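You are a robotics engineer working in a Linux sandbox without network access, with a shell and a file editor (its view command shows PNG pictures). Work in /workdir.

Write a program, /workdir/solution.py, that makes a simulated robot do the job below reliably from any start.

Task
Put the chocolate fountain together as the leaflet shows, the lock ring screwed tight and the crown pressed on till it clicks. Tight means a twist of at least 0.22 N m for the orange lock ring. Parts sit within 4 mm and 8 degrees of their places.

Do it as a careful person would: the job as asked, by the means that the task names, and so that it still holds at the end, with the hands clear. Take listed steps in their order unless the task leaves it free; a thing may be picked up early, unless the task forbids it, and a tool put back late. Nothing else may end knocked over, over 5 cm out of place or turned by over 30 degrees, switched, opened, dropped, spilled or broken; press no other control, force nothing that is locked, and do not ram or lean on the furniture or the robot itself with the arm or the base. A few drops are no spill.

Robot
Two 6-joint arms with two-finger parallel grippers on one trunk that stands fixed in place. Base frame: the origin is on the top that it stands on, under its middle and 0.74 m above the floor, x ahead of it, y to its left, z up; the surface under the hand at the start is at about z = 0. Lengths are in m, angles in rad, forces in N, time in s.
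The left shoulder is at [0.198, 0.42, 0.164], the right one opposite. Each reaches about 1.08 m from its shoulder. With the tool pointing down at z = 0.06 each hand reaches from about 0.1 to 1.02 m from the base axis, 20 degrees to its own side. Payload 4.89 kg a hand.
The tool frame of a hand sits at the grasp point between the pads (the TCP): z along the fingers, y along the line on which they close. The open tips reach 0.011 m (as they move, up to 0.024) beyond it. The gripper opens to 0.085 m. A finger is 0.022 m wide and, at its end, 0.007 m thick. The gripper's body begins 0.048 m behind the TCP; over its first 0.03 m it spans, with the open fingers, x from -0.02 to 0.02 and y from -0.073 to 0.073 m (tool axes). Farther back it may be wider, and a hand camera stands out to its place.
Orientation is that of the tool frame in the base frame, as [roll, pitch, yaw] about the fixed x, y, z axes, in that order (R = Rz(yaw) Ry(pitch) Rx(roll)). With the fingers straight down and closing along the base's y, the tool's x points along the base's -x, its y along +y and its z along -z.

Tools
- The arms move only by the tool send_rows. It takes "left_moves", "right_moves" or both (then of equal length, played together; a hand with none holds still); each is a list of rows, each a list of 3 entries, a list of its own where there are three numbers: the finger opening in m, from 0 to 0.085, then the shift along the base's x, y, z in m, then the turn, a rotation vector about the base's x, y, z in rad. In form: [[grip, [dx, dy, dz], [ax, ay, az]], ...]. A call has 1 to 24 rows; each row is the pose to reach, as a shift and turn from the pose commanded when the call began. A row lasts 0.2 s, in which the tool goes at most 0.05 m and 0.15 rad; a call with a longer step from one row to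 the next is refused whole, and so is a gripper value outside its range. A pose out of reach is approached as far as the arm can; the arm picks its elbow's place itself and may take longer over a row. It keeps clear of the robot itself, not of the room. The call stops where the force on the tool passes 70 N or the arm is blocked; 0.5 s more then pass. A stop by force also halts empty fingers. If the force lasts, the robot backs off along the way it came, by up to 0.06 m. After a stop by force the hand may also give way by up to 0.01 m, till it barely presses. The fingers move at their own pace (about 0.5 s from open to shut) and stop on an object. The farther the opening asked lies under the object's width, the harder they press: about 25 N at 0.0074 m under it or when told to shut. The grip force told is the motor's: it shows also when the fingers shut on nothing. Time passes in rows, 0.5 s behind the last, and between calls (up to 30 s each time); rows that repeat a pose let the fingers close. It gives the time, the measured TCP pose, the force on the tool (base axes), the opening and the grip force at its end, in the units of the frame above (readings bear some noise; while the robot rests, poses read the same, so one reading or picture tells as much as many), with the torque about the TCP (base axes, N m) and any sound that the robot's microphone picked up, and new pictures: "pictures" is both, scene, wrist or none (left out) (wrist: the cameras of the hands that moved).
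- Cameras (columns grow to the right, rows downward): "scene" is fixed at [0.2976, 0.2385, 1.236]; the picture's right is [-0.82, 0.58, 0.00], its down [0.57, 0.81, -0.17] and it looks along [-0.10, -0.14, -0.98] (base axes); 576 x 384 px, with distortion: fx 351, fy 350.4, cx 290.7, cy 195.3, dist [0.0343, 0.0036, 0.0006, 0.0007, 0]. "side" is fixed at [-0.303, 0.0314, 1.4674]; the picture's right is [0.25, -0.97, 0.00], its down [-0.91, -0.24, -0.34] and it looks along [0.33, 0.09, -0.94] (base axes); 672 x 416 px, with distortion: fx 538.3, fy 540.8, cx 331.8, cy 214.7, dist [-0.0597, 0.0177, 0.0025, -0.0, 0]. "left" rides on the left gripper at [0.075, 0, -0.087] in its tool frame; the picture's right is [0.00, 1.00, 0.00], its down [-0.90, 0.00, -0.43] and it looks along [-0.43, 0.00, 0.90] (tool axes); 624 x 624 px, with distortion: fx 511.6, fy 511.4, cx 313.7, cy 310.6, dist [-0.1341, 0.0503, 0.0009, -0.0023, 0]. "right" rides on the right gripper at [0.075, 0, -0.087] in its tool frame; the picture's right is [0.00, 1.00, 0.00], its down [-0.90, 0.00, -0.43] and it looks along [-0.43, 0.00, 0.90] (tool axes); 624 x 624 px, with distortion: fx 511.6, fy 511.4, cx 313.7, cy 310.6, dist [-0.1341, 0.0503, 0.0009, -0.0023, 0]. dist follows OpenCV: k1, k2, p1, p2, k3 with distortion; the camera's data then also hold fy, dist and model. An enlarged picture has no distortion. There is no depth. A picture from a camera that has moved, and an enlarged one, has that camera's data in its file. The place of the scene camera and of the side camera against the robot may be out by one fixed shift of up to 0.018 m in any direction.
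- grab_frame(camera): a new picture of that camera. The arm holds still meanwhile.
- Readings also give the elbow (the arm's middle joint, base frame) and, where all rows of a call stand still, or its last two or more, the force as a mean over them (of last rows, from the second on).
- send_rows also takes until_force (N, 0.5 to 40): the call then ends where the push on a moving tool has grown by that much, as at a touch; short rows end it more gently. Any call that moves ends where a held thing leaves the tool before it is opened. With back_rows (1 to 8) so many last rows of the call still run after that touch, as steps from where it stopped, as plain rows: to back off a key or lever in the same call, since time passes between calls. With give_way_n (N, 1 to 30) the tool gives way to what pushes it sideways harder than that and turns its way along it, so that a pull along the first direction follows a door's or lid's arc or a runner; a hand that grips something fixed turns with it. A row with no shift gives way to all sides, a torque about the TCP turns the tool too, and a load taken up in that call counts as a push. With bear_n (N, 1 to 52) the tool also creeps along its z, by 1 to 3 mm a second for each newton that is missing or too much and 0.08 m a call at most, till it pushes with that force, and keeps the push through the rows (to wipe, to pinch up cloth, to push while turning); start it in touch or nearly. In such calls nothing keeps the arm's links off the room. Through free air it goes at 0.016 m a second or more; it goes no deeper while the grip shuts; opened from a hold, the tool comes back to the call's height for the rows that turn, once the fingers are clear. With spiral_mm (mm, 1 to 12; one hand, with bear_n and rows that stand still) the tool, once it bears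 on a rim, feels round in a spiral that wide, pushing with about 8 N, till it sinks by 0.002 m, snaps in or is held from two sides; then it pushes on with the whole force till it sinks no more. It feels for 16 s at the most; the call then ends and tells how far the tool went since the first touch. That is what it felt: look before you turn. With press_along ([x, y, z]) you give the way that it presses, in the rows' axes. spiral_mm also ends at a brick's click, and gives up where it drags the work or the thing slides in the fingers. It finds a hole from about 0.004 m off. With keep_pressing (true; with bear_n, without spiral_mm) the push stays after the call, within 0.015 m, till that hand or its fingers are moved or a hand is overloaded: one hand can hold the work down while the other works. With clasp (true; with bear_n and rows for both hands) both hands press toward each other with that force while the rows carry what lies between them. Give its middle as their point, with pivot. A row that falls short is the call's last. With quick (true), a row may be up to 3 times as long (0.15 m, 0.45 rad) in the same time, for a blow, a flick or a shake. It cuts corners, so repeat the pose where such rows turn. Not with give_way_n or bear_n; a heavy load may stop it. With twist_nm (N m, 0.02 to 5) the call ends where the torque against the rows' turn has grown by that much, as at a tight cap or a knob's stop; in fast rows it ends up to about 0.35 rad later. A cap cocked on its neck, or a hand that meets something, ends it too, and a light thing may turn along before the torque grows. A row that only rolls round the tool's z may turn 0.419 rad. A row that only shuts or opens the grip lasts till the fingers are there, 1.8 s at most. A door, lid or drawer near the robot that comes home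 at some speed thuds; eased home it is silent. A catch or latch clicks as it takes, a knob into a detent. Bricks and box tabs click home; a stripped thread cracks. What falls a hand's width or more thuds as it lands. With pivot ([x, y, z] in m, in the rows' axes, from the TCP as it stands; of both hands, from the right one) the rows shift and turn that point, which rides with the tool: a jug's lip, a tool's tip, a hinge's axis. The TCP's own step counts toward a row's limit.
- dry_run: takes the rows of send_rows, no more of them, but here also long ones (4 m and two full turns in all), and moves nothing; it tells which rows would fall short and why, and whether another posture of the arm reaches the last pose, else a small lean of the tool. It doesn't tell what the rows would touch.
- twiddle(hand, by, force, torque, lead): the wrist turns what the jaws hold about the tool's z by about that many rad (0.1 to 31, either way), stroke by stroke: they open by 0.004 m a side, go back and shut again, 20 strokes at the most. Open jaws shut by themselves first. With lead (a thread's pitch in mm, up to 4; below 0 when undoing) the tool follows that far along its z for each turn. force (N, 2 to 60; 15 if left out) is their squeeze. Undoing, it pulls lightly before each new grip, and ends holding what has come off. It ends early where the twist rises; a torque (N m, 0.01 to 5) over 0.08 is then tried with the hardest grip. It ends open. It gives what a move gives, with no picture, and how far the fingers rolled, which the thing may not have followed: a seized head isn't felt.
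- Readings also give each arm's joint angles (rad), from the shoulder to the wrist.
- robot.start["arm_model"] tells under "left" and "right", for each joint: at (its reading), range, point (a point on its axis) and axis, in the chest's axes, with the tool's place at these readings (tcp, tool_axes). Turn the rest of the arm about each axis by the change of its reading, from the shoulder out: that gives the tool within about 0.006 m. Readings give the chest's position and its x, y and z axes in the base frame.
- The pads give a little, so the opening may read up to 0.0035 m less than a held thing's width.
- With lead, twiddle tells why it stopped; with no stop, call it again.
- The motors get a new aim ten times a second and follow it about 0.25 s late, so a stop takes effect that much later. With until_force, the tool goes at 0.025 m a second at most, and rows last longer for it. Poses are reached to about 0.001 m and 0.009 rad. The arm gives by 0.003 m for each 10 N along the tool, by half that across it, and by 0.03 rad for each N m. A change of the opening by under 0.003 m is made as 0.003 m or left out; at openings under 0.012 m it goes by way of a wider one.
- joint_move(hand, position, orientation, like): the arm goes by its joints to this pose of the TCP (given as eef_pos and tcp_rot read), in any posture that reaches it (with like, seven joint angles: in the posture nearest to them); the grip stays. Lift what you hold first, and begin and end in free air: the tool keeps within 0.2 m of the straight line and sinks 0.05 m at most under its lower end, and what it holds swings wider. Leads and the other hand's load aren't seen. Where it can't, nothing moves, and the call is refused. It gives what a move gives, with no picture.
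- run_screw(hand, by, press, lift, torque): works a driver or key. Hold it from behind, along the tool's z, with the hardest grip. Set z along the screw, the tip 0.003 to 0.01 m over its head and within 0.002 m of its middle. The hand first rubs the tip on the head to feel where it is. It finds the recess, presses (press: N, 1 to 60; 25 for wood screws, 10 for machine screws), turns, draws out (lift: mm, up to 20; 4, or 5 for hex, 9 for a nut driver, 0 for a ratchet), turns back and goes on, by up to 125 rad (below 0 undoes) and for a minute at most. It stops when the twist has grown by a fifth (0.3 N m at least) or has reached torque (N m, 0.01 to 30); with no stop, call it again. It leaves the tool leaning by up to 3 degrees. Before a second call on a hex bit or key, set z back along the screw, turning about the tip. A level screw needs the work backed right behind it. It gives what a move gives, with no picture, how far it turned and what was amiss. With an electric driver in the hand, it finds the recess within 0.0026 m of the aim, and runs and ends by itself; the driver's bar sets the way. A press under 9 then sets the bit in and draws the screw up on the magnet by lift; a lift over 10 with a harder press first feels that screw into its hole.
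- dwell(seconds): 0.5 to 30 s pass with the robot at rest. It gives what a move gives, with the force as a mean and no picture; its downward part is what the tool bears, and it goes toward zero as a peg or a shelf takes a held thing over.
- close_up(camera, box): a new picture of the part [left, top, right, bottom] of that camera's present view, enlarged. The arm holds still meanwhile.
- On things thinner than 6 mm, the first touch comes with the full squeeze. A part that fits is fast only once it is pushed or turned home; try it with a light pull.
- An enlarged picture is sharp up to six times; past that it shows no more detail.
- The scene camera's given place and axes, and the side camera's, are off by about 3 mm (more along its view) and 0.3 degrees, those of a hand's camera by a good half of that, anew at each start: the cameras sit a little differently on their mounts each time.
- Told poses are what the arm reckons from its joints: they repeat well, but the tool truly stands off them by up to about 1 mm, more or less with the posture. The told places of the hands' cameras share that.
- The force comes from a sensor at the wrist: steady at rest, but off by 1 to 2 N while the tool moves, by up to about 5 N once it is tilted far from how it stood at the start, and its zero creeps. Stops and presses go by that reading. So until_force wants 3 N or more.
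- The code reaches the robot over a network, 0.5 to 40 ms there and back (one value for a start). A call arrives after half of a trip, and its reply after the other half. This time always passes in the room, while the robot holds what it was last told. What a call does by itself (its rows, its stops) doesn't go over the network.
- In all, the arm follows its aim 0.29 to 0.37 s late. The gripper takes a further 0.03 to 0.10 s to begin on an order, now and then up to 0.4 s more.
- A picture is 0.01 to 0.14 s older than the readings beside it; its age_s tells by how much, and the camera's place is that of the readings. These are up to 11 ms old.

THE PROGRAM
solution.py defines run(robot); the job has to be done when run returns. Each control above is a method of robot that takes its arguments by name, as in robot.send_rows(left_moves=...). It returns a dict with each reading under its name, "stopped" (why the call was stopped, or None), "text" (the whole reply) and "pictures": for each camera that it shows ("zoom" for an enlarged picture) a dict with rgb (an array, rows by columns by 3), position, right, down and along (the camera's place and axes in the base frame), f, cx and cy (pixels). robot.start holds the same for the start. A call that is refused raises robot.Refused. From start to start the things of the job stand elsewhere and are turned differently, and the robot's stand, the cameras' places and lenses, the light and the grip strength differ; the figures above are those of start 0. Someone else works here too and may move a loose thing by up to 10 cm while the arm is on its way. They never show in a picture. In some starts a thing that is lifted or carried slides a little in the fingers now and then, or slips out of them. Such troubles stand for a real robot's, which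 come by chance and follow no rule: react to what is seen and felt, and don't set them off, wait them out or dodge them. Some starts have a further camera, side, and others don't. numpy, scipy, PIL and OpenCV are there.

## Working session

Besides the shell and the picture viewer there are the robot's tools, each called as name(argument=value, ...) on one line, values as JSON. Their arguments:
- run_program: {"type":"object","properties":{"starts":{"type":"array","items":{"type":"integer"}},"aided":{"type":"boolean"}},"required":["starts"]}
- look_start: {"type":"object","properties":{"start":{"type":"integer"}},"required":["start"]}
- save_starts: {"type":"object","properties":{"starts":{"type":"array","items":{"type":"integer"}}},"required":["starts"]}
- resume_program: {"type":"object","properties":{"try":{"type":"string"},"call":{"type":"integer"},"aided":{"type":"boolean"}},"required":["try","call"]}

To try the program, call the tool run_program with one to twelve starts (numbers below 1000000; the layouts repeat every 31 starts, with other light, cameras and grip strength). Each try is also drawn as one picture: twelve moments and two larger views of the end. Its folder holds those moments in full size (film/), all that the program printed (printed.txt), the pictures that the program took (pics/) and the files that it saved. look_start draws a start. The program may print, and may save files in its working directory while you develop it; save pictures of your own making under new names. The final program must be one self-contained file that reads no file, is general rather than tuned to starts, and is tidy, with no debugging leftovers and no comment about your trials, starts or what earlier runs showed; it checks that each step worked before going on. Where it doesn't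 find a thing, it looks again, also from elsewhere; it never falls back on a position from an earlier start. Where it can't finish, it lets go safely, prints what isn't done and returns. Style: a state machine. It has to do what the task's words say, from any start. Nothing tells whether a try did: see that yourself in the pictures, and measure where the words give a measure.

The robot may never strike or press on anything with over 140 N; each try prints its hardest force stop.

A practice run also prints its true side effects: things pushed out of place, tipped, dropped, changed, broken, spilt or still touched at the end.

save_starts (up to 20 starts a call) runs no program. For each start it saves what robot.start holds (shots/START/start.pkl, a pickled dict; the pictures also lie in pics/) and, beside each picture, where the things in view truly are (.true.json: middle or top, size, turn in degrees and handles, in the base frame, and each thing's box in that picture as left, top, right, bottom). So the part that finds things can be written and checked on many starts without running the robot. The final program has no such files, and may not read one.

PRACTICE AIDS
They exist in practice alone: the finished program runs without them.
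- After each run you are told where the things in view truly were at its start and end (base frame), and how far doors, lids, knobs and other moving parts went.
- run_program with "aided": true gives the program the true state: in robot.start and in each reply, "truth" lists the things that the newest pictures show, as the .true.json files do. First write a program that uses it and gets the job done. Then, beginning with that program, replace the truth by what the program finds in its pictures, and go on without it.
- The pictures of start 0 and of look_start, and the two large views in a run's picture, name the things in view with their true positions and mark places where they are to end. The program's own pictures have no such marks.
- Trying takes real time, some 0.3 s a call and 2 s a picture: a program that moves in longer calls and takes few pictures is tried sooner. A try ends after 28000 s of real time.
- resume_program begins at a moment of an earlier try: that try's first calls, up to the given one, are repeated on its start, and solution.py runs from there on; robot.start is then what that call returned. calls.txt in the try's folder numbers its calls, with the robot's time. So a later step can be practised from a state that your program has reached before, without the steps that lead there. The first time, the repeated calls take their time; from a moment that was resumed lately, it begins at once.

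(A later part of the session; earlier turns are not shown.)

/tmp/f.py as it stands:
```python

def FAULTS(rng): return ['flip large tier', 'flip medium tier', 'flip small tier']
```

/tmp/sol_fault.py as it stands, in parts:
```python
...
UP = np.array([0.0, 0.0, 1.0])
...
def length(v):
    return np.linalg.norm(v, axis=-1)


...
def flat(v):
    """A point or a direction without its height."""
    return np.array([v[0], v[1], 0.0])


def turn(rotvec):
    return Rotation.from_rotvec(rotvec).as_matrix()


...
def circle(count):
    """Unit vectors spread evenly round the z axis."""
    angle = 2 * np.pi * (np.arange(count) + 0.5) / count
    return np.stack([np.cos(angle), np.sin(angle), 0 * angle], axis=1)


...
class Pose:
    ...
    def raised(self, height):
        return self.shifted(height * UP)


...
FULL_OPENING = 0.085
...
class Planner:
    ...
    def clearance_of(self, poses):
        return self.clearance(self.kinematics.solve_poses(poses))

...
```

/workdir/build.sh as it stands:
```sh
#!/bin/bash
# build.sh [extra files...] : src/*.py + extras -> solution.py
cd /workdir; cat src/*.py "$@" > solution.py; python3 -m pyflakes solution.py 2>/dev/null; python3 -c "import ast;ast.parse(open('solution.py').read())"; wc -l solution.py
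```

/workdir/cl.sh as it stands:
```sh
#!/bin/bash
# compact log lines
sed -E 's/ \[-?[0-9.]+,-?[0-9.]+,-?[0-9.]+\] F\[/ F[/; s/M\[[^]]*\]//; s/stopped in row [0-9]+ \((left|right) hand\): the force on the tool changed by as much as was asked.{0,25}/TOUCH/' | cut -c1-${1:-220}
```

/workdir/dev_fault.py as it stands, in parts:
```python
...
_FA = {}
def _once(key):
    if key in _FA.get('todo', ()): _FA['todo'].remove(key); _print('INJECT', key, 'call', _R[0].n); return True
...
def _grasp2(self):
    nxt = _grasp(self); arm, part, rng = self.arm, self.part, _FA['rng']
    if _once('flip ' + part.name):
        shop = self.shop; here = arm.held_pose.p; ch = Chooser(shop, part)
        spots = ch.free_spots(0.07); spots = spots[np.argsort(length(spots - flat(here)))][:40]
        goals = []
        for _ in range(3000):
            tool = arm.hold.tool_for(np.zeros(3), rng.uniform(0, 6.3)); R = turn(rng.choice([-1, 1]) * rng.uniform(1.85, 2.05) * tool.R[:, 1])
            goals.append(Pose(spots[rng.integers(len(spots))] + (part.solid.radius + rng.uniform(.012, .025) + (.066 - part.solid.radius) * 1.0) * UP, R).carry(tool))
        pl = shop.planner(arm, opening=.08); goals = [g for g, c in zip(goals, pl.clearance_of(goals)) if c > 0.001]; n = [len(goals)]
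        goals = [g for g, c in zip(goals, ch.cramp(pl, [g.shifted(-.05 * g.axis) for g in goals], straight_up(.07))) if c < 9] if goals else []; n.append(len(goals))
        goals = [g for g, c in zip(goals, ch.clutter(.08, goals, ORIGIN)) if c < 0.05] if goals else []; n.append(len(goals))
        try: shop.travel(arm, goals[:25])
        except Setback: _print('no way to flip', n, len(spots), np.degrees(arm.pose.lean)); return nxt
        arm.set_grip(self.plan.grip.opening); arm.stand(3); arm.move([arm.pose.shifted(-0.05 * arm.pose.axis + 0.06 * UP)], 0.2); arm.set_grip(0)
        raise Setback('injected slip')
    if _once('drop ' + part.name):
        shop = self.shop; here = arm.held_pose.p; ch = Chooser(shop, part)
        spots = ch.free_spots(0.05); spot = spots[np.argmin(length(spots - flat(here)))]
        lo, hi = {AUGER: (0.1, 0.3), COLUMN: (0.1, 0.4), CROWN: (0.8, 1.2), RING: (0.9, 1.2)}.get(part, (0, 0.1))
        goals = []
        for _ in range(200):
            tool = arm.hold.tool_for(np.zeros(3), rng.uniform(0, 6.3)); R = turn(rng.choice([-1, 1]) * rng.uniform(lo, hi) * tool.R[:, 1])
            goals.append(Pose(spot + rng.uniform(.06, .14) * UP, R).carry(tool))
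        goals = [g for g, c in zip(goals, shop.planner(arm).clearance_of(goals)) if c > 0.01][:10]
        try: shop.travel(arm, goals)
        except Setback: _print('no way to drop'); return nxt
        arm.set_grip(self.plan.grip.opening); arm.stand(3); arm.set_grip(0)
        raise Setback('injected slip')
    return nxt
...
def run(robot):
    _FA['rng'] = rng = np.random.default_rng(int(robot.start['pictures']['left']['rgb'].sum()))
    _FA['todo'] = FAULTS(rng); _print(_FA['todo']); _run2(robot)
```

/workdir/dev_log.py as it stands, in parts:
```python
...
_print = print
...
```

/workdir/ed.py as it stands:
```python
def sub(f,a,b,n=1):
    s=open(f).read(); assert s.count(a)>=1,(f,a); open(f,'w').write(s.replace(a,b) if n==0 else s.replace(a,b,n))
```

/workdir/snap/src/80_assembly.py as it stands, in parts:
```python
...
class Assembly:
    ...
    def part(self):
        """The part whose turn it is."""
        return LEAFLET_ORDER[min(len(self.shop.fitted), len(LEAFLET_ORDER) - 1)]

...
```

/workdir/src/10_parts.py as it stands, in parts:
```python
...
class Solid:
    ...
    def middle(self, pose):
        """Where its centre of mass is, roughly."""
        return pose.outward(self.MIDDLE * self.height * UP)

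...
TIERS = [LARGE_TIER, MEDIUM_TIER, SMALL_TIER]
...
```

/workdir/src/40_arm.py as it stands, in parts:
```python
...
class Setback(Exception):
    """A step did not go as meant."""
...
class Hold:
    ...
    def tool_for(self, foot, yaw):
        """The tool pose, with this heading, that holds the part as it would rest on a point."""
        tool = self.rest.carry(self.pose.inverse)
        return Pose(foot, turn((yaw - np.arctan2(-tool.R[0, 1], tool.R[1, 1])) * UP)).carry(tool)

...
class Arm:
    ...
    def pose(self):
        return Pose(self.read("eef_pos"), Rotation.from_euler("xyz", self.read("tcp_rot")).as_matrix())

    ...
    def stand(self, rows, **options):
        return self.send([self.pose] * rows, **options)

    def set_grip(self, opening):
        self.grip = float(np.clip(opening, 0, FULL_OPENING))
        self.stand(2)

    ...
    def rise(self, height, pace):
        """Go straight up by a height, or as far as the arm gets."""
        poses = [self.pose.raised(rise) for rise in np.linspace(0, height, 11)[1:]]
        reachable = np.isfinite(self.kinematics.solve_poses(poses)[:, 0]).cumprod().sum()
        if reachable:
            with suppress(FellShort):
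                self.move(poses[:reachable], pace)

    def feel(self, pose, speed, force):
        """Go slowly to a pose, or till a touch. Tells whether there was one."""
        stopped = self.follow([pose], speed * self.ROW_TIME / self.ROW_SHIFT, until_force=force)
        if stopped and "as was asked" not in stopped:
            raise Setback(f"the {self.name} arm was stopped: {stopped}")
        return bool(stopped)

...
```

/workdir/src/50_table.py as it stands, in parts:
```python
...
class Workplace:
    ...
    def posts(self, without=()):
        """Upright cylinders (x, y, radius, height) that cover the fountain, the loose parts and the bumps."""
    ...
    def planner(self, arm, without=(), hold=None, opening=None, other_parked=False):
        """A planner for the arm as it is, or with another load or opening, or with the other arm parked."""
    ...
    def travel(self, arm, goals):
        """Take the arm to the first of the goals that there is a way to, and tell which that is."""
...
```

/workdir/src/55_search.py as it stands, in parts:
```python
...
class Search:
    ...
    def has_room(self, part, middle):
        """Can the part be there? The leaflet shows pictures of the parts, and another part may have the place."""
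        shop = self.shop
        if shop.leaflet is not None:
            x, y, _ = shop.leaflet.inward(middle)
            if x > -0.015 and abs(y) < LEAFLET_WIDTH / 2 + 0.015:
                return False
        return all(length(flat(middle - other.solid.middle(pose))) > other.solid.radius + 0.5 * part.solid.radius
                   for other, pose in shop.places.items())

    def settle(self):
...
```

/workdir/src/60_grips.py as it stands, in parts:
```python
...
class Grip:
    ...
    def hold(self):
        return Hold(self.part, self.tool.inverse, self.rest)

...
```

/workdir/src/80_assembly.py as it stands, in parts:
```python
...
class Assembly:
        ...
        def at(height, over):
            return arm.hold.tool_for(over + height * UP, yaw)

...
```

```bash
cd /workdir && python3 - <<'E'
from ed import sub
sub('dev_fault.py','''    if _once('drop ' + part.name):
''','''    if _once('prop ' + part.name):
        shop = self.shop; r = part.solid.radius
        props = [(q.p, p.solid.radius * .8, p.solid.height) for p, q in shop.places.items() if p in TIERS]
        if part in TIERS:
            b = _FA['block']; way = turn(np.radians(b['yaw']) * UP)[:, 0]
            props = props[:1] + [(flat(b['centre']) + s * way, .028, .03) for s in (-.035, 0, .035)]
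        goals = []; posts = shop.posts()
        for _ in range(1500):
            c, pr, h = props[rng.integers(len(props))]; d = circle(90)[rng.integers(90)]
            spot = flat(c) + d * (pr + r * rng.uniform(.45, .8))
            far = length(posts[:, :2] - c[:2]) > .01
            if (length(posts[far, :2] - spot[:2]) - posts[far, 2]).min() < r + .015: continue
            if not shop.table.at(shop.table.bare, np.array([spot, spot + r * d, spot + .7 * r * np.cross(UP, d), spot - .7 * r * np.cross(UP, d)])).all(): continue
            goals.append(arm.hold.tool_for(spot + (h + .03) * UP, rng.uniform(0, 6.3)))
        goals = [g for g, c in zip(goals, shop.planner(arm, opening=.08).clearance_of(goals)) if c > 0.005][:10] if goals else []
        try: shop.travel(arm, goals)
        except Setback: _print('no way to prop', len(goals)); return nxt
        arm.feel(arm.pose.raised(-.025), .02, 4)
        arm.set_grip(FULL_OPENING); arm.stand(3); arm.rise(.06, .3); arm.set_grip(0)
        raise Setback('injected slip')
    if _once('drop ' + part.name):
''')
sub('dev_fault.py','''    _FA['todo'] = FAULTS(rng)''','''    _FA['block'] = next((t for t in robot.start.get('truth', ()) if 'block' in t['name']), None)
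    _FA['todo'] = FAULTS(rng)''')
E
echo "def FAULTS(rng): return ['prop basin', 'prop large tier', 'prop medium tier', 'prop small tier']" > /tmp/f.py; ./build.sh dev_log.py dev_fault.py /tmp/f.py
```

```text
2571 solution.py
```

run_program(starts=[29,10,3,13], aided=true)

```text
start 29: the program ran to its end; ended at 932 s after 317 calls; force stops 0; side effects: none; picture: runs/053_start29/film.png
truly, at the start (base frame, m): fountain base middle [0.074, 0.172, 0.046], turned 99.0 degrees; fountain basin middle [0.33, 0.457, 0.016], turned 70.0 degrees; white auger middle [0.41, -0.114, 0.082], turned -76.0 degrees; fountain column middle [0.344, 0.062, 0.071], turned 128.0 degrees; large tier middle [0.176, -0.054, 0.018], turned 50.0 degrees; medium tier middle [0.362, -0.259, 0.017], turned 176.0 degrees; small tier middle [0.185, -0.296, 0.015], turned -132.0 degrees; orange lock ring middle [0.149, 0.511, 0.007], turned -171.0 degrees; purple crown middle [0.453, 0.25, 0.012], turned 168.0 degrees; leaflet middle [0.647, 0.204, 0.133], turned -94.0 degrees; milk pan middle [0.63, -0.41, 0.049], turned -90.0 degrees; drying block middle [0.401, -0.079, 0.015], turned -76.0 degrees
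truly, at the end (base frame, m): fountain base middle [0.075, 0.171, 0.046], turned 98.0 degrees; fountain basin middle [0.075, 0.171, 0.071], turned 122.0 degrees; white auger middle [0.075, 0.171, 0.134], turned -16.0 degrees; fountain column middle [0.075, 0.171, 0.143], turned 158.0 degrees; large tier middle [0.075, 0.171, 0.121], turned 130.0 degrees; medium tier middle [0.075, 0.171, 0.154], turned 62.0 degrees; small tier middle [0.075, 0.171, 0.184], turned -170.0 degrees; orange lock ring middle [0.075, 0.171, 0.084], turned 60.0 degrees; purple crown middle [0.075, 0.171, 0.216], turned -163.0 degrees
['prop basin', 'prop large tier', 'prop medium tier', 'prop small tier']
basin: the right arm finds no way
INJECT prop basin call 64
basin: injected slip
basin: fitted, -0.3 mm from its seat, leaning by 0.2 degrees
lock ring: screwed tight with 0.40 N m, -0.4 mm from its seat, leaning by 0.2 degrees
auger: fitted, +0.4 mm from its seat, leaning by 0.4 degrees
column: fitted, +0.1 mm from its seat, leaning by 0.2 degrees
INJECT prop large tier call 182
large tier: injected slip
large tier: fitted, +0.3 mm from its seat, leaning by 0.3 degrees
INJECT prop medium tier call 221
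medium tier: injected slip
medium tier: fitted, +0.1 mm from its seat, leaning by 0.2 degrees
INJECT prop small tier call 265
small tier: injected slip
small tier: fitted, +0.4 mm from its seat, leaning by 0.7 degrees
crown: clicked home, -0.1 mm from its seat, leaning by 0.2 degrees
The fountain is put together.

start 10: the program ran to its end; ended at 815 s after 313 calls; force stops 0; side effects: none; picture: runs/053_start10/film.png
truly, at the start (base frame, m): fountain base middle [0.234, 0.23, 0.046], turned 83.0 degrees; fountain basin middle [0.403, 0.582, 0.016], turned -167.0 degrees; white auger middle [0.413, -0.029, 0.082], turned -114.0 degrees; fountain column middle [0.307, 0.387, 0.071], turned -100.0 degrees; large tier middle [0.282, 0.02, 0.018], turned 3.0 degrees; medium tier middle [0.411, -0.186, 0.017], turned -129.0 degrees; small tier middle [0.22, -0.211, 0.015], turned -159.0 degrees; orange lock ring middle [0.231, 0.608, 0.007], turned 116.0 degrees; purple crown middle [0.426, 0.266, 0.012], turned -32.0 degrees; drying block middle [0.427, 0.004, 0.015], turned -114.0 degrees; leaflet middle [0.629, 0.126, 0.133], turned -87.0 degrees; milk pan middle [0.68, -0.31, 0.049], turned -90.0 degrees
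truly, at the end (base frame, m): fountain base middle [0.233, 0.23, 0.046], turned 83.0 degrees; fountain basin middle [0.233, 0.23, 0.071], turned -140.0 degrees; white auger middle [0.232, 0.23, 0.134], turned -82.0 degrees; fountain column middle [0.232, 0.23, 0.143], turned -146.0 degrees; large tier middle [0.232, 0.23, 0.121], turned -2.0 degrees; medium tier middle [0.232, 0.23, 0.154], turned 77.0 degrees; small tier middle [0.232, 0.23, 0.184], turned 80.0 degrees; orange lock ring middle [0.233, 0.23, 0.084], turned 17.0 degrees; purple crown middle [0.232, 0.23, 0.216], turned -17.0 degrees
['prop basin', 'prop large tier', 'prop medium tier', 'prop small tier']
INJECT prop basin call 50
basin: injected slip
basin: fitted, +0.3 mm from its seat, leaning by 0.1 degrees
lock ring: screwed tight with 0.42 N m, +0.4 mm from its seat, leaning by 0.2 degrees
auger: fitted, +2.0 mm from its seat, leaning by 0.6 degrees
column: fitted, +0.8 mm from its seat, leaning by 0.4 degrees
INJECT prop large tier call 170
large tier: injected slip
large tier: fitted, +0.6 mm from its seat, leaning by 0.4 degrees
INJECT prop medium tier call 211
medium tier: injected slip
medium tier: fitted, +0.7 mm from its seat, leaning by 0.5 degrees
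INJECT prop small tier call 260
small tier: injected slip
small tier: fitted, +0.0 mm from its seat, leaning by 0.2 degrees
crown: clicked home, +0.7 mm from its seat, leaning by 0.2 degrees
The fountain is put together.

start 3: the program ran to its end; ended at 875 s after 326 calls; force stops 0; side effects: none; picture: runs/053_start3/film.png
truly, at the start (base frame, m): fountain base middle [0.314, -0.042, 0.046], turned -52.0 degrees; fountain basin middle [0.111, 0.209, 0.016], turned 57.0 degrees; white auger middle [0.439, -0.349, 0.082], turned -95.0 degrees; fountain column middle [0.11, -0.187, 0.071], turned 61.0 degrees; large tier middle [0.303, -0.285, 0.018], turned -170.0 degrees; medium tier middle [0.409, -0.497, 0.017], turned 110.0 degrees; small tier middle [0.224, -0.477, 0.015], turned -60.0 degrees; orange lock ring middle [0.415, 0.243, 0.007], turned -85.0 degrees; purple crown middle [0.465, -0.069, 0.012], turned 6.0 degrees; milk pan middle [0.68, -0.61, 0.049], turned -90.0 degrees; leaflet middle [0.665, -0.021, 0.133], turned -82.0 degrees; drying block middle [0.443, -0.314, 0.015], turned -95.0 degrees
truly, at the end (base frame, m): fountain base middle [0.314, -0.042, 0.046], turned -52.0 degrees; fountain basin middle [0.197, -0.273, 0.024], turned 110.0 degrees; white auger middle [0.439, -0.349, 0.082], turned -95.0 degrees; fountain column middle [0.11, -0.187, 0.071], turned 61.0 degrees; large tier middle [0.313, -0.286, 0.018], turned -171.0 degrees; medium tier middle [0.409, -0.497, 0.017], turned 110.0 degrees; small tier middle [0.224, -0.477, 0.015], turned -60.0 degrees; orange lock ring middle [0.415, 0.243, 0.007], turned -85.0 degrees; purple crown middle [0.465, -0.069, 0.012], turned 6.0 degrees
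['prop basin', 'prop large tier', 'prop medium tier', 'prop small tier']
INJECT prop basin call 36
basin: injected slip
basin: can't find the basin
basin: can't find the basin
basin: can't find the basin
basin: can't find the basin
basin: can't find the basin
basin: can't find the basin
basin: can't find the basin
basin: can't find the basin
basin: can't find the basin
basin: can't find the basin
basin: can't find the basin
basin: can't find the basin
Not done: basin, lock ring, auger, column, large tier, medium tier, small tier, crown

start 13: the program ran to its end; ended at 847 s after 323 calls; force stops 0; side effects: none; picture: runs/053_start13/film.png
truly, at the start (base frame, m): fountain base middle [0.3, 0.128, 0.046], turned 105.0 degrees; fountain basin middle [0.264, 0.531, 0.016], turned -9.0 degrees; white auger middle [0.54, 0.023, 0.082], turned -53.0 degrees; fountain column middle [0.279, 0.306, 0.071], turned -85.0 degrees; large tier middle [0.229, -0.103, 0.018], turned 96.0 degrees; medium tier middle [0.494, -0.271, 0.017], turned -127.0 degrees; small tier middle [0.144, -0.264, 0.015], turned 99.0 degrees; orange lock ring middle [0.122, 0.259, 0.007], turned 116.0 degrees; purple crown middle [0.474, 0.203, 0.012], turned 154.0 degrees; drying block middle [0.519, 0.052, 0.015], turned -53.0 degrees; leaflet middle [0.698, 0.025, 0.133], turned -90.0 degrees; milk pan middle [0.68, -0.41, 0.049], turned -90.0 degrees
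truly, at the end (base frame, m): fountain base middle [0.3, 0.128, 0.046], turned 105.0 degrees; fountain basin middle [0.18, -0.011, 0.026], turned -28.0 degrees; white auger middle [0.54, 0.023, 0.082], turned -53.0 degrees; fountain column middle [0.279, 0.306, 0.071], turned -85.0 degrees; large tier middle [0.23, -0.104, 0.018], turned 96.0 degrees; medium tier middle [0.494, -0.271, 0.017], turned -127.0 degrees; small tier middle [0.144, -0.264, 0.015], turned 99.0 degrees; orange lock ring middle [0.122, 0.259, 0.007], turned 116.0 degrees; purple crown middle [0.474, 0.203, 0.012], turned 154.0 degrees
['prop basin', 'prop large tier', 'prop medium tier', 'prop small tier']
INJECT prop basin call 38
basin: injected slip
basin: can't find the basin
basin: can't find the basin
basin: can't find the basin
basin: can't find the basin
basin: can't find the basin
basin: can't find the basin
basin: can't find the basin
basin: can't find the basin
basin: can't find the basin
basin: can't find the basin
basin: can't find the basin
basin: can't find the basin
Not done: basin, lock ring, auger, column, large tier, medium tier, small tier, crown
```

```bash
cd /workdir && for s in 3 13; do echo "--- $s"; awk '/injected slip/{f=1} f' runs/053_start$s/log.txt | grep "fit#" | ./cl.sh 170 | head -12; done; for s in 29 10; do echo "--- $s"; awk '/injected slip/{f=1} /== grasp/{f=0} f' runs/053_start$s/log.txt | grep "fit#" | grep -v fountain | ./cl.sh 170 | head -40; done
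```

```text
--- 3
   fit#9 locate_resting basin e=0.44 c=0.40 d=0.28 p=[ 202.8 -275.2    0. ] moved=[ 8.  -3.3  0. ] lean=0.0 true_err [ 5.8 -2.2 -8.4] tilt 7
   fit#10 locate_resting basin e=0.44 c=0.40 d=0.28 p=[ 202.8 -275.2    0. ] moved=[ 8.  -3.3  0. ] lean=0.0 true_err [ 5.8 -2.2 -8.4] tilt 7
   fit#11 locate_askew basin e=0.73 c=0.77 d=0.53 p=[ 201.6 -273.4    3.3] moved=[ 6.8 -1.4  3.3] lean=6.8 true_err [ 2.9  0.1 -5.2] tilt 7
   fit#12 locate_resting basin e=0.42 c=0.41 d=0.28 p=[ 202.9 -275.6    0. ] moved=[ 8.3 -3.7  0. ] lean=0.0 true_err [ 5.9 -2.6 -8.4] tilt 7
   fit#13 locate_resting basin e=0.42 c=0.41 d=0.28 p=[ 202.9 -275.6    0. ] moved=[ 8.3 -3.7  0. ] lean=0.0 true_err [ 5.9 -2.6 -8.4] tilt 7
   fit#14 locate_askew basin e=0.76 c=0.74 d=0.46 p=[ 201.6 -272.2    6.3] moved=[ 7.  -0.2  6.3] lean=7.0 true_err [ 2.7  1.  -2.2] tilt 7
   fit#15 locate_resting basin e=0.38 c=0.51 d=0.29 p=[ 195.4 -274.6    0.1] moved=[1.2 2.1 0.1] lean=0.0 true_err [-1.6 -1.6 -8.4] tilt 7
   fit#16 locate_resting basin e=0.38 c=0.51 d=0.29 p=[ 195.4 -274.6    0.1] moved=[1.2 2.1 0.1] lean=0.0 true_err [-1.6 -1.6 -8.4] tilt 7
   fit#17 locate_askew basin e=0.89 c=0.79 d=0.43 p=[ 200.3 -272.9    9. ] moved=[6.2 3.8 9. ] lean=6.9 true_err [1.5 0.4 0.4] tilt 7
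--- 13
--- 29
   fit#15 locate_resting basin e=0.50 c=0.63 d=0.29 p=[ 345.3 -354.     0. ] moved=[1.9 8.1 0. ] lean=0.0 true_err [ 5.3  5.  -7.4] tilt 7
   fit#16 locate_resting basin e=0.50 c=0.63 d=0.29 p=[ 345.3 -354.     0. ] moved=[1.9 8.1 0. ] lean=0.0 true_err [ 5.3  5.  -7.4] tilt 7
   fit#17 locate_askew basin e=0.93 c=0.83 d=0.40 p=[ 340.7 -357.4    8.6] moved=[-2.6  4.7  8.6] lean=6.6 true_err [ 0.3 -0.1  1. ] tilt 7
   fit#18 locate_resting basin e=0.92 c=0.79 d=0.16 p=[ 340.1 -356.8    7.9] moved=[-0.7  0.6 -0.6] lean=6.9 true_err [-0.3  0.4  0.4] tilt 7
   fit#19 locate_resting basin e=0.88 c=0.60 d=0.09 p=[ 340.2 -356.8    7.5] moved=[ 0.2 -0.1 -0.4] lean=6.9 true_err [-0.1  0.3 -0. ] tilt 7
   fit#50 locate_resting large tier e=0.42 c=0.43 d=0.33 p=[ 435.6 -205.2   -0. ] moved=[ 0.9  1.8 -0. ] lean=0.0 true_err [ 0.6 -1.2 -9. ] tilt 8
   fit#51 locate_resting large tier e=0.42 c=0.43 d=0.33 p=[ 435.6 -205.2   -0. ] moved=[ 0.9  1.8 -0. ] lean=0.0 true_err [ 0.6 -1.2 -9. ] tilt 8
   fit#52 locate_resting large tier e=0.22 c=0.35 d=0.38 p=[ 424.8 -205.    36. ] moved=[-10.    2.1  -0. ] lean=180.0 true_err [-10.2  -1.   -9. ] tilt 8
   fit#53 locate_askew large tier e=0.88 c=0.56 d=0.63 p=[ 431.5 -206.3    9.5] moved=[-3.2  0.8  9.5] lean=8.7 true_err [-1.3 -0.7  0.3] tilt 8
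   fit#54 locate_askew large tier e=0.32 c=0.48 d=0.94 p=[ 418.7 -201.8   40.3] moved=[-16.1   5.3   4.3] lean=165.1 true_err [-20.5   4.1  -4.1] tilt 8
   fit#55 locate_resting large tier e=0.82 c=0.65 d=0.33 p=[ 432.3 -205.8    9.5] moved=[ 0.7  0.4 -0.1] lean=8.1 true_err [-0.7 -0.4  0.3] tilt 8
   fit#56 locate_resting large tier e=0.95 c=0.97 d=0.15 p=[ 432.3 -206.3    9.4] moved=[ 0.  -0.5 -0. ] lean=8.2 true_err [-0.6 -0.8  0.2] tilt 8
   fit#63 locate_resting medium tier e=0.43 c=0.42 d=0.34 p=[336.3 -93.5   0. ] moved=[-1.2 -2.1  0. ] lean=0.0 true_err [ -6.7   2.5 -19.5] tilt 23
   fit#64 locate_resting medium tier e=0.43 c=0.42 d=0.34 p=[336.3 -93.5   0. ] moved=[-1.2 -2.1  0. ] lean=0.0 true_err [ -6.7   2.5 -19.5] tilt 23
   fit#65 locate_resting medium tier e=0.26 c=0.33 d=0.39 p=[345.7 -91.9  33. ] moved=[ 8.3 -0.6  0. ] lean=180.0 true_err [  2.7   4.1 -19.5] tilt 23
   fit#66 locate_askew medium tier e=0.87 c=0.73 d=0.72 p=[349.  -94.6  19.4] moved=[11.6 -3.3 19.4] lean=22.3 true_err [-0.1 -0.2 -1.3] tilt 23
   fit#67 locate_askew medium tier e=0.40 c=0.63 d=0.89 p=[355.4 -98.   38.1] moved=[18.  -6.6  5.1] lean=153.7 true_err [ 19.5  -0.3 -12.7] tilt 23
   fit#68 locate_resting medium tier e=0.96 c=0.60 d=0.34 p=[349.  -94.6  20.2] moved=[-0.   0.1  0.8] lean=22.5 true_err [-0.1 -0.1 -0.5] tilt 23
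   fit#69 locate_resting medium tier e=0.91 c=0.55 d=0.14 p=[349.3 -94.6  20.3] moved=[ 0.3 -0.   0.1] lean=22.4 true_err [ 0.2 -0.1 -0.4] tilt 23
   fit#76 locate_resting small tier e=0.39 c=0.49 d=0.36 p=[458.  -34.2  -0. ] moved=[ 1.4 -5.4  0. ] lean=0.0 true_err [  5.   -6.2 -16. ] tilt 25
   fit#77 locate_resting small tier e=0.39 c=0.49 d=0.36 p=[458.  -34.2  -0. ] moved=[ 1.4 -5.4 -0. ] lean=0.0 true_err [  5.   -6.2 -16. ] tilt 25
   fit#78 locate_resting small tier e=0.27 c=0.49 d=0.41 p=[448.1 -26.9  30. ] moved=[-8.4  1.9 -0. ] lean=180.0 true_err [ -4.9   1.1 -16. ] tilt 25
   fit#79 locate_askew small tier e=0.78 c=0.62 d=0.93 p=[447.8 -29.7  14.9] moved=[-8.8 -1.  14.9] lean=22.4 true_err [ 0.4 -0.7 -2.3] tilt 25
   fit#80 locate_askew small tier e=0.36 c=0.49 d=0.99 p=[440.7 -25.5  34.1] moved=[-15.8   3.3   4.1] lean=152.3 true_err [-19.1   1.4 -10.2] tilt 25
   fit#81 locate_resting small tier e=0.79 c=0.69 d=0.48 p=[446.1 -30.   17. ] moved=[-1.6 -0.3  2.1] lean=25.2 true_err [-0.7 -0.5 -0.4] tilt 25
   fit#82 locate_resting small tier e=0.88 c=0.78 d=0.18 p=[446.4 -30.   17.5] moved=[0.2 0.  0.5] lean=25.3 true_err [-0.4 -0.5  0.1] tilt 25
--- 10
   fit#11 locate_resting basin e=0.35 c=0.43 d=0.29 p=[162.1   7.2   0. ] moved=[3.4 2.2 0. ] lean=0.0 true_err [ 2.1  2.2 -6.4] tilt 6
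   fit#12 locate_resting basin e=0.35 c=0.43 d=0.29 p=[162.1   7.2   0. ] moved=[3.4 2.2 0. ] lean=0.0 true_err [ 2.1  2.2 -6.4] tilt 6
   fit#13 locate_askew basin e=0.95 c=0.78 d=0.40 p=[161.9   4.8   6.7] moved=[ 3.1 -0.1  6.7] lean=5.5 true_err [ 0.4 -0.4  0.1] tilt 6
   fit#14 locate_resting basin e=0.92 c=0.62 d=0.14 p=[161.5   5.1   6.5] moved=[-0.3  0.2 -0.2] lean=5.5 true_err [ 0.1 -0.3 -0.1] tilt 6
   fit#15 locate_resting basin e=0.93 c=0.61 d=0.07 p=[161.7   4.8   6.6] moved=[ 0.2 -0.2  0.1] lean=5.6 true_err [ 0.3 -0.5  0. ] tilt 6
   fit#44 locate_resting large tier e=0.21 c=0.20 d=0.43 p=[ 687.8 -238.5   36. ] moved=[ 6.  10.8 -0. ] lean=180.0 true_err [ 336.8 -122.5   -9. ] tilt 8
   fit#45 locate_resting large tier e=0.15 c=0.20 d=0.53 p=[ 692.  -256.6   -0. ] moved=[10.2 -7.3 -0. ] lean=0.0 true_err [ 341.  -140.6   -9. ] tilt 8
   fit#46 locate_resting large tier e=0.21 c=0.20 d=0.43 p=[ 687.8 -238.5   36. ] moved=[ 6.  10.8 -0. ] lean=180.0 true_err [ 336.8 -122.5   -9. ] tilt 8
   fit#47 locate_askew large tier e=0.33 c=0.13 d=0.79 p=[ 690.  -224.1   27.3] moved=[ 8.3 25.3 27.3] lean=23.1 true_err [ 333.  -111.7   16.8] tilt 8
   fit#48 locate_askew large tier e=0.32 c=0.43 d=0.81 p=[ 684.7 -234.3   47.8] moved=[ 2.9 15.  11.8] lean=138.7 true_err [ 342.7 -110.7    7.3] tilt 8
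   fit#49 locate_resting large tier e=0.50 c=0.59 d=0.31 p=[ 353.5 -118.7    0. ] moved=[ 4.7 -0.3  0. ] lean=0.0 true_err [ 2.5 -2.7 -9. ] tilt 8
   fit#50 locate_resting large tier e=0.50 c=0.59 d=0.31 p=[ 353.5 -118.7    0. ] moved=[ 4.7 -0.3  0. ] lean=0.0 true_err [ 2.5 -2.7 -9. ] tilt 8
   fit#51 locate_resting large tier e=0.29 c=0.53 d=0.35 p=[ 345.1 -127.4   36. ] moved=[-3.8 -9.   0. ] lean=180.0 true_err [ -5.9 -11.4  -9. ] tilt 8
   fit#52 locate_askew large tier e=0.63 c=0.73 d=0.80 p=[ 352.7 -117.9    1.8] moved=[3.9 0.5 1.8] lean=6.2 true_err [ 0.5 -0.4 -7.3] tilt 8
   fit#53 locate_askew large tier e=0.33 c=0.18 d=0.83 p=[ 348.8 -121.6   43. ] moved=[-0.1 -3.2  7. ] lean=147.1 true_err [3.8 2.1 0.9] tilt 8
   fit#54 locate_resting large tier e=0.88 c=0.71 d=0.30 p=[ 352.2 -118.4    9.4] moved=[-0.5 -0.5  7.7] lean=8.1 true_err [-0.6 -0.7  0.3] tilt 8
   fit#55 locate_resting large tier e=0.96 c=0.98 d=0.14 p=[ 352.4 -118.2    9.5] moved=[0.1 0.2 0.1] lean=8.1 true_err [-0.5 -0.4  0.4] tilt 8
   fit#62 locate_resting medium tier e=0.45 c=0.49 d=0.34 p=[352.1   2.3  -0. ] moved=[-6.1 -0.1 -0. ] lean=0.0 true_err [ -7.9  -0.7 -17.5] tilt 21
   fit#63 locate_resting medium tier e=0.45 c=0.49 d=0.34 p=[352.1   2.3  -0. ] moved=[-6.1 -0.1 -0. ] lean=0.0 true_err [ -7.9  -0.7 -17.5] tilt 21
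   fit#64 locate_resting medium tier e=0.26 c=0.42 d=0.38 p=[367.3   0.1  33. ] moved=[ 9.  -2.3  0. ] lean=180.0 true_err [  7.3  -2.9 -17.5] tilt 21
   fit#65 locate_askew medium tier e=0.83 c=0.71 d=0.87 p=[363.7   0.8  15.9] moved=[ 5.4 -1.6 15.9] lean=19.8 true_err [-1.6 -0.4 -2.6] tilt 21
   fit#66 locate_askew medium tier e=0.43 c=0.51 d=0.99 p=[373.7   1.9  38.1] moved=[15.4 -0.5  5.1] lean=156.5 true_err [ 19.5  -4.1 -11.1] tilt 21
   fit#67 locate_resting medium tier e=0.86 c=0.61 d=0.32 p=[365.4   0.7  19. ] moved=[ 1.7 -0.2  3.1] lean=21.1 true_err [-0.3 -0.5  0.4] tilt 21
   fit#68 locate_resting medium tier e=0.91 c=0.64 d=0.13 p=[365.4   0.7  19.2] moved=[-0.   0.   0.1] lean=21.0 true_err [-0.2 -0.4  0.6] tilt 21
   fit#79 locate_resting small tier e=0.43 c=0.55 d=0.35 p=[470.8  64.1   0. ] moved=[-5.3 -5.3  0. ] lean=0.0 true_err [-10.2  -0.9 -16. ] tilt 26
   fit#80 locate_resting small tier e=0.43 c=0.55 d=0.35 p=[470.8  64.1   0. ] moved=[-5.3 -5.3  0. ] lean=0.0 true_err [-10.2  -0.9 -16. ] tilt 26
   fit#81 locate_resting small tier e=0.34 c=0.56 d=0.37 p=[482.3  60.2  30. ] moved=[ 6.2 -9.1 -0. ] lean=180.0 true_err [  1.3  -4.8 -16. ] tilt 26
   fit#82 locate_askew small tier e=0.47 c=0.73 d=0.91 p=[478.8  58.1  25.4] moved=[  2.7 -11.2  25.4] lean=35.7 true_err [ 5.4 -2.5  6.6] tilt 26
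   fit#83 locate_askew small tier e=0.42 c=0.65 d=0.98 p=[483.4  55.   32.8] moved=[  7.3 -14.3   2.8] lean=135.1 true_err [-1.3 -0.1 -8.8] tilt 26
   fit#84 locate_resting small tier e=0.32 c=0.61 d=0.39 p=[479.5  57.6  30. ] moved=[-1.8 -2.1  0. ] lean=180.0 true_err [ -1.5  -7.4 -16. ] tilt 26
   fit#85 locate_resting small tier e=0.46 c=0.57 d=0.36 p=[469.8  65.    0. ] moved=[-11.5   5.3   0. ] lean=0.0 true_err [-11.2  -0.  -16. ] tilt 26
   fit#86 locate_resting small tier e=0.32 c=0.61 d=0.39 p=[479.5  57.6  30. ] moved=[-1.8 -2.1  0. ] lean=180.0 true_err [ -1.5  -7.4 -16. ] tilt 26
   fit#87 locate_askew small tier e=0.84 c=0.75 d=0.81 p=[476.2  60.4  19.3] moved=[-5.1  0.7 19.3] lean=26.3 true_err [ 0.8 -1.1  1.8] tilt 26
   fit#88 locate_askew small tier e=0.43 c=0.65 d=1.00 p=[483.   55.4  32.2] moved=[ 1.7 -4.3  2.2] lean=130.1 true_err [-2.   1.1 -8.5] tilt 26
   fit#89 locate_resting small tier e=0.87 c=0.73 d=0.45 p=[476.1  60.3  18.2] moved=[-0.1 -0.1 -1.1] lean=25.6 true_err [ 0.4 -1.1  0.8] tilt 26
   fit#90 locate_resting small tier e=0.91 c=0.66 d=0.17 p=[475.9  60.4  18. ] moved=[-0.1  0.1 -0.2] lean=25.8 true_err [ 0.4 -1.   0.5] tilt 26
```

```bash
cd /workdir && python3 - <<'E'
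from ed import sub
sub('src/55_search.py','''        return all(length(flat(middle - other.solid.middle(pose))) > other.solid.radius + 0.5 * part.solid.radius
                   for other, pose in shop.places.items())
''','''        apart = 0.0 if part in shop.fallen else 0.5 * part.solid.radius     # a fallen one may lean on another
        return all(length(flat(middle - other.solid.middle(pose))) > other.solid.radius + apart
                   for other, pose in shop.places.items())
''')
E
cat > /tmp/f.py <<'E'
def FAULTS(rng): return ['prop basin', 'prop large tier', 'flip medium tier', 'flip small tier']
E
./build.sh dev_log.py dev_fault.py /tmp/f.py
```

```text
2572 solution.py
```

run_program(starts=[3,13,10,29,7,24], aided=true)

```text
start 3: the program ran to its end; ended at 985 s after 370 calls; force stops 0; side effects: none; picture: runs/054_start3/film.png
truly, at the start (base frame, m): fountain base middle [0.314, -0.042, 0.046], turned -52.0 degrees; fountain basin middle [0.111, 0.209, 0.016], turned 57.0 degrees; white auger middle [0.439, -0.349, 0.082], turned -95.0 degrees; fountain column middle [0.11, -0.187, 0.071], turned 61.0 degrees; large tier middle [0.303, -0.285, 0.018], turned -170.0 degrees; medium tier middle [0.409, -0.497, 0.017], turned 110.0 degrees; small tier middle [0.224, -0.477, 0.015], turned -60.0 degrees; orange lock ring middle [0.415, 0.243, 0.007], turned -85.0 degrees; purple crown middle [0.465, -0.069, 0.012], turned 6.0 degrees; milk pan middle [0.68, -0.61, 0.049], turned -90.0 degrees; leaflet middle [0.665, -0.021, 0.133], turned -82.0 degrees; drying block middle [0.443, -0.314, 0.015], turned -95.0 degrees
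truly, at the end (base frame, m): fountain base middle [0.314, -0.042, 0.046], turned -52.0 degrees; fountain basin middle [0.314, -0.042, 0.071], turned 115.0 degrees; white auger middle [0.314, -0.042, 0.134], turned -80.0 degrees; fountain column middle [0.315, -0.043, 0.143], turned 58.0 degrees; large tier middle [0.315, -0.043, 0.121], turned 176.0 degrees; medium tier middle [0.315, -0.043, 0.155], turned -66.0 degrees; small tier middle [0.315, -0.043, 0.184], turned 20.0 degrees; orange lock ring middle [0.314, -0.042, 0.084], turned -137.0 degrees; purple crown middle [0.315, -0.043, 0.216], turned 22.0 degrees
['prop basin', 'prop large tier', 'flip medium tier', 'flip small tier']
INJECT prop basin call 36
basin: injected slip
basin: fitted, +0.7 mm from its seat, leaning by 0.1 degrees
lock ring: screwed tight with 0.40 N m, -0.1 mm from its seat, leaning by 0.3 degrees
auger: fitted, +0.6 mm from its seat, leaning by 0.6 degrees
column: fitted, +0.8 mm from its seat, leaning by 0.3 degrees
INJECT prop large tier call 160
large tier: injected slip
large tier: the right arm was stopped: stopped in row 7 (right hand): the held thing left the tool; the commanded pose is now the measured one
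large tier: fitted, +0.8 mm from its seat, leaning by 0.6 degrees
INJECT flip medium tier call 217
medium tier: injected slip
medium tier: it is not where it was
medium tier: fitted, +1.1 mm from its seat, leaning by 0.4 degrees
INJECT flip small tier call 293
small tier: injected slip
small tier: fitted, +0.9 mm from its seat, leaning by 0.4 degrees
crown: clicked home, +0.6 mm from its seat, leaning by 0.3 degrees
The fountain is put together.

start 13: the program ran to its end; ended at 920 s after 340 calls; force stops 0; side effects: none; picture: runs/054_start13/film.png
truly, at the start (base frame, m): fountain base middle [0.3, 0.128, 0.046], turned 105.0 degrees; fountain basin middle [0.264, 0.531, 0.016], turned -9.0 degrees; white auger middle [0.54, 0.023, 0.082], turned -53.0 degrees; fountain column middle [0.279, 0.306, 0.071], turned -85.0 degrees; large tier middle [0.229, -0.103, 0.018], turned 96.0 degrees; medium tier middle [0.494, -0.271, 0.017], turned -127.0 degrees; small tier middle [0.144, -0.264, 0.015], turned 99.0 degrees; orange lock ring middle [0.122, 0.259, 0.007], turned 116.0 degrees; purple crown middle [0.474, 0.203, 0.012], turned 154.0 degrees; drying block middle [0.519, 0.052, 0.015], turned -53.0 degrees; leaflet middle [0.698, 0.025, 0.133], turned -90.0 degrees; milk pan middle [0.68, -0.41, 0.049], turned -90.0 degrees
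truly, at the end (base frame, m): fountain base middle [0.299, 0.128, 0.046], turned 105.0 degrees; fountain basin middle [0.299, 0.128, 0.071], turned 2.0 degrees; white auger middle [0.299, 0.128, 0.134], turned -52.0 degrees; fountain column middle [0.299, 0.129, 0.143], turned -115.0 degrees; large tier middle [0.299, 0.129, 0.121], turned -24.0 degrees; medium tier middle [0.299, 0.128, 0.154], turned 153.0 degrees; small tier middle [0.299, 0.128, 0.184], turned -132.0 degrees; orange lock ring middle [0.299, 0.128, 0.084], turned 109.0 degrees; purple crown middle [0.299, 0.129, 0.216], turned 139.0 degrees
['prop basin', 'prop large tier', 'flip medium tier', 'flip small tier']
INJECT prop basin call 38
basin: injected slip
basin: fitted, -0.4 mm from its seat, leaning by 0.1 degrees
lock ring: screwed tight with 0.38 N m, -0.3 mm from its seat, leaning by 0.7 degrees
auger: fitted, +0.4 mm from its seat, leaning by 5.5 degrees
column: fitted, +0.1 mm from its seat, leaning by 0.1 degrees
INJECT prop large tier call 144
large tier: injected slip
large tier: fitted, -0.0 mm from its seat, leaning by 0.7 degrees
INJECT flip medium tier call 184
medium tier: injected slip
medium tier: fitted, +0.1 mm from its seat, leaning by 0.2 degrees
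INJECT flip small tier call 258
small tier: injected slip
small tier: fitted, +1.1 mm from its seat, leaning by 0.2 degrees
crown: clicked home, +0.4 mm from its seat, leaning by 0.3 degrees
The fountain is put together.

start 10: the program ran to its end; ended at 1044 s after 408 calls; force stops 0; side effects: none; picture: runs/054_start10/film.png
truly, at the start (base frame, m): fountain base middle [0.234, 0.23, 0.046], turned 83.0 degrees; fountain basin middle [0.403, 0.582, 0.016], turned -167.0 degrees; white auger middle [0.413, -0.029, 0.082], turned -114.0 degrees; fountain column middle [0.307, 0.387, 0.071], turned -100.0 degrees; large tier middle [0.282, 0.02, 0.018], turned 3.0 degrees; medium tier middle [0.411, -0.186, 0.017], turned -129.0 degrees; small tier middle [0.22, -0.211, 0.015], turned -159.0 degrees; orange lock ring middle [0.231, 0.608, 0.007], turned 116.0 degrees; purple crown middle [0.426, 0.266, 0.012], turned -32.0 degrees; drying block middle [0.427, 0.004, 0.015], turned -114.0 degrees; leaflet middle [0.629, 0.126, 0.133], turned -87.0 degrees; milk pan middle [0.68, -0.31, 0.049], turned -90.0 degrees
truly, at the end (base frame, m): fountain base middle [0.233, 0.231, 0.046], turned 84.0 degrees; fountain basin middle [0.233, 0.231, 0.071], turned 41.0 degrees; white auger middle [0.232, 0.231, 0.134], turned -85.0 degrees; fountain column middle [0.232, 0.231, 0.143], turned -145.0 degrees; large tier middle [0.232, 0.231, 0.121], turned 38.0 degrees; medium tier middle [0.232, 0.231, 0.155], turned -90.0 degrees; small tier middle [0.232, 0.231, 0.184], turned 13.0 degrees; orange lock ring middle [0.233, 0.231, 0.084], turned -13.0 degrees; purple crown middle [0.232, 0.231, 0.216], turned -17.0 degrees
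['prop basin', 'prop large tier', 'flip medium tier', 'flip small tier']
lock ring: it is not where it was
INJECT prop basin call 59
basin: injected slip
basin: fitted, +0.4 mm from its seat, leaning by 0.1 degrees
lock ring: screwed tight with 0.35 N m, +0.5 mm from its seat, leaning by 0.2 degrees
auger: fitted, +1.8 mm from its seat, leaning by 4.4 degrees
column: fitted, +0.1 mm from its seat, leaning by 0.1 degrees
INJECT prop large tier call 187
large tier: injected slip
large tier: can't find the large tier
large tier: fitted, +0.5 mm from its seat, leaning by 0.4 degrees
INJECT flip medium tier call 255
medium tier: injected slip
medium tier: fitted, +0.5 mm from its seat, leaning by 0.2 degrees
INJECT flip small tier call 326
small tier: injected slip
small tier: it has moved
small tier: fitted, +0.4 mm from its seat, leaning by 0.1 degrees
crown: clicked home, +0.5 mm from its seat, leaning by 0.1 degrees
The fountain is put together.

start 29: the program ran to its end; ended at 1051 s after 361 calls; force stops 0; side effects: none; picture: runs/054_start29/film.png
truly, at the start (base frame, m): fountain base middle [0.074, 0.172, 0.046], turned 99.0 degrees; fountain basin middle [0.33, 0.457, 0.016], turned 70.0 degrees; white auger middle [0.41, -0.114, 0.082], turned -76.0 degrees; fountain column middle [0.344, 0.062, 0.071], turned 128.0 degrees; large tier middle [0.176, -0.054, 0.018], turned 50.0 degrees; medium tier middle [0.362, -0.259, 0.017], turned 176.0 degrees; small tier middle [0.185, -0.296, 0.015], turned -132.0 degrees; orange lock ring middle [0.149, 0.511, 0.007], turned -171.0 degrees; purple crown middle [0.453, 0.25, 0.012], turned 168.0 degrees; leaflet middle [0.647, 0.204, 0.133], turned -94.0 degrees; milk pan middle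 [0.63, -0.41, 0.049], turned -90.0 degrees; drying block middle [0.401, -0.079, 0.015], turned -76.0 degrees
truly, at the end (base frame, m): fountain base middle [0.073, 0.17, 0.046], turned 94.0 degrees; fountain basin middle [0.073, 0.17, 0.071], turned -173.0 degrees; white auger middle [0.073, 0.17, 0.134], turned -15.0 degrees; fountain column middle [0.073, 0.17, 0.143], turned 158.0 degrees; large tier middle [0.073, 0.17, 0.121], turned 55.0 degrees; medium tier middle [0.073, 0.17, 0.154], turned 108.0 degrees; small tier middle [0.073, 0.17, 0.184], turned -143.0 degrees; orange lock ring middle [0.073, 0.17, 0.084], turned 56.0 degrees; purple crown middle [0.073, 0.17, 0.216], turned -162.0 degrees
['prop basin', 'prop large tier', 'flip medium tier', 'flip small tier']
basin: the right arm finds no way
basin: it is not where it was
INJECT prop basin call 74
basin: injected slip
basin: fitted, -0.0 mm from its seat, leaning by 0.2 degrees
lock ring: screwed tight with 0.42 N m, -0.2 mm from its seat, leaning by 0.3 degrees
auger: fitted, +1.5 mm from its seat, leaning by 4.7 degrees
column: fitted, +0.4 mm from its seat, leaning by 0.3 degrees
INJECT prop large tier call 188
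large tier: injected slip
large tier: fitted, +0.7 mm from its seat, leaning by 0.6 degrees
INJECT flip medium tier call 227
medium tier: injected slip
medium tier: fitted, +0.1 mm from its seat, leaning by 0.2 degrees
INJECT flip small tier call 286
small tier: injected slip
small tier: fitted, +0.4 mm from its seat, leaning by 0.6 degrees
crown: clicked home, +0.2 mm from its seat, leaning by 0.1 degrees
The fountain is put together.

start 7: the program ran to its end; ended at 1116 s after 405 calls; force stops 0; side effects: none; picture: runs/054_start7/film.png
truly, at the start (base frame, m): fountain base middle [0.282, -0.031, 0.046], turned -96.0 degrees; fountain basin middle [0.233, 0.219, 0.016], turned -149.0 degrees; white auger middle [0.446, -0.267, 0.082], turned -91.0 degrees; fountain column middle [0.416, 0.068, 0.071], turned -81.0 degrees; large tier middle [0.228, -0.209, 0.018], turned -82.0 degrees; medium tier middle [0.383, -0.429, 0.017], turned -168.0 degrees; small tier middle [0.188, -0.358, 0.015], turned -40.0 degrees; orange lock ring middle [0.243, 0.428, 0.007], turned 78.0 degrees; purple crown middle [0.433, 0.349, 0.012], turned -105.0 degrees; milk pan middle [0.63, -0.56, 0.049], turned -90.0 degrees; leaflet middle [0.616, 0.008, 0.133], turned -89.0 degrees; drying block middle [0.446, -0.231, 0.015], turned -91.0 degrees
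truly, at the end (base frame, m): fountain base middle [0.282, -0.031, 0.046], turned -97.0 degrees; fountain basin middle [0.282, -0.03, 0.071], turned 43.0 degrees; white auger middle [0.282, -0.03, 0.134], turned -92.0 degrees; fountain column middle [0.282, -0.031, 0.143], turned -95.0 degrees; large tier middle [0.282, -0.031, 0.121], turned -140.0 degrees; medium tier middle [0.282, -0.031, 0.154], turned 108.0 degrees; small tier middle [0.282, -0.031, 0.184], turned 63.0 degrees; orange lock ring middle [0.282, -0.031, 0.084], turned -4.0 degrees; purple crown middle [0.282, -0.031, 0.216], turned -165.0 degrees; milk pan middle [0.63, -0.56, 0.049], turned -90.0 degrees
['prop basin', 'prop large tier', 'flip medium tier', 'flip small tier']
INJECT prop basin call 34
basin: injected slip
basin: fitted, +0.9 mm from its seat, leaning by 0.3 degrees
lock ring: screwed tight with 0.38 N m, +0.2 mm from its seat, leaning by 0.7 degrees
auger: fitted, +0.2 mm from its seat, leaning by 6.0 degrees
column: fitted, +0.0 mm from its seat, leaning by 0.1 degrees
INJECT prop large tier call 166
large tier: injected slip
large tier: fitted, +0.0 mm from its seat, leaning by 0.1 degrees
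INJECT flip medium tier call 204
medium tier: injected slip
medium tier: it is not where it was
medium tier: fitted, +0.6 mm from its seat, leaning by 0.4 degrees
INJECT flip small tier call 280
small tier: injected slip
small tier: it is not where it was
small tier: fitted, +0.6 mm from its seat, leaning by 0.5 degrees
crown: clicked home, -0.4 mm from its seat, leaning by 0.4 degrees
The fountain is put together.

start 24: the program ran to its end; ended at 927 s after 341 calls; force stops 0; side effects: none; picture: runs/054_start24/film.png
truly, at the start (base frame, m): fountain base middle [0.343, 0.022, 0.046], turned -92.0 degrees; fountain basin middle [0.376, 0.241, 0.016], turned 149.0 degrees; white auger middle [0.502, -0.208, 0.082], turned -73.0 degrees; fountain column middle [0.468, 0.07, 0.071], turned 84.0 degrees; large tier middle [0.339, -0.16, 0.018], turned -108.0 degrees; medium tier middle [0.334, -0.374, 0.017], turned -17.0 degrees; small tier middle [0.047, -0.253, 0.015], turned 50.0 degrees; orange lock ring middle [0.318, 0.406, 0.007], turned 95.0 degrees; purple crown middle [0.245, 0.405, 0.012], turned 59.0 degrees; leaflet middle [0.652, -0.028, 0.133], turned -90.0 degrees; milk pan middle [0.68, -0.51, 0.049], turned -90.0 degrees; drying block middle [0.492, -0.174, 0.015], turned -73.0 degrees
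truly, at the end (base frame, m): fountain base middle [0.343, 0.021, 0.046], turned -92.0 degrees; fountain basin middle [0.342, 0.021, 0.071], turned -94.0 degrees; white auger middle [0.343, 0.021, 0.134], turned -43.0 degrees; fountain column middle [0.343, 0.022, 0.143], turned 84.0 degrees; large tier middle [0.343, 0.022, 0.121], turned -7.0 degrees; medium tier middle [0.343, 0.022, 0.154], turned 101.0 degrees; small tier middle [0.343, 0.022, 0.184], turned -161.0 degrees; orange lock ring middle [0.343, 0.021, 0.084], turned 72.0 degrees; purple crown middle [0.343, 0.022, 0.216], turned 0.0 degrees
['prop basin', 'prop large tier', 'flip medium tier', 'flip small tier']
INJECT prop basin call 35
basin: injected slip
basin: fitted, -0.3 mm from its seat, leaning by 0.1 degrees
lock ring: screwed tight with 0.41 N m, -0.8 mm from its seat, leaning by 0.9 degrees
auger: it is not where it was
auger: fitted, -0.9 mm from its seat, leaning by 0.2 degrees
column: fitted, -0.5 mm from its seat, leaning by 0.2 degrees
INJECT prop large tier call 154
large tier: injected slip
large tier: fitted, +0.4 mm from its seat, leaning by 0.2 degrees
INJECT flip medium tier call 193
medium tier: injected slip
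medium tier: fitted, +0.6 mm from its seat, leaning by 0.4 degrees
INJECT flip small tier call 266
small tier: injected slip
small tier: fitted, +0.7 mm from its seat, leaning by 0.5 degrees
crown: clicked home, -0.0 mm from its seat, leaning by 0.3 degrees
The fountain is put together.
```

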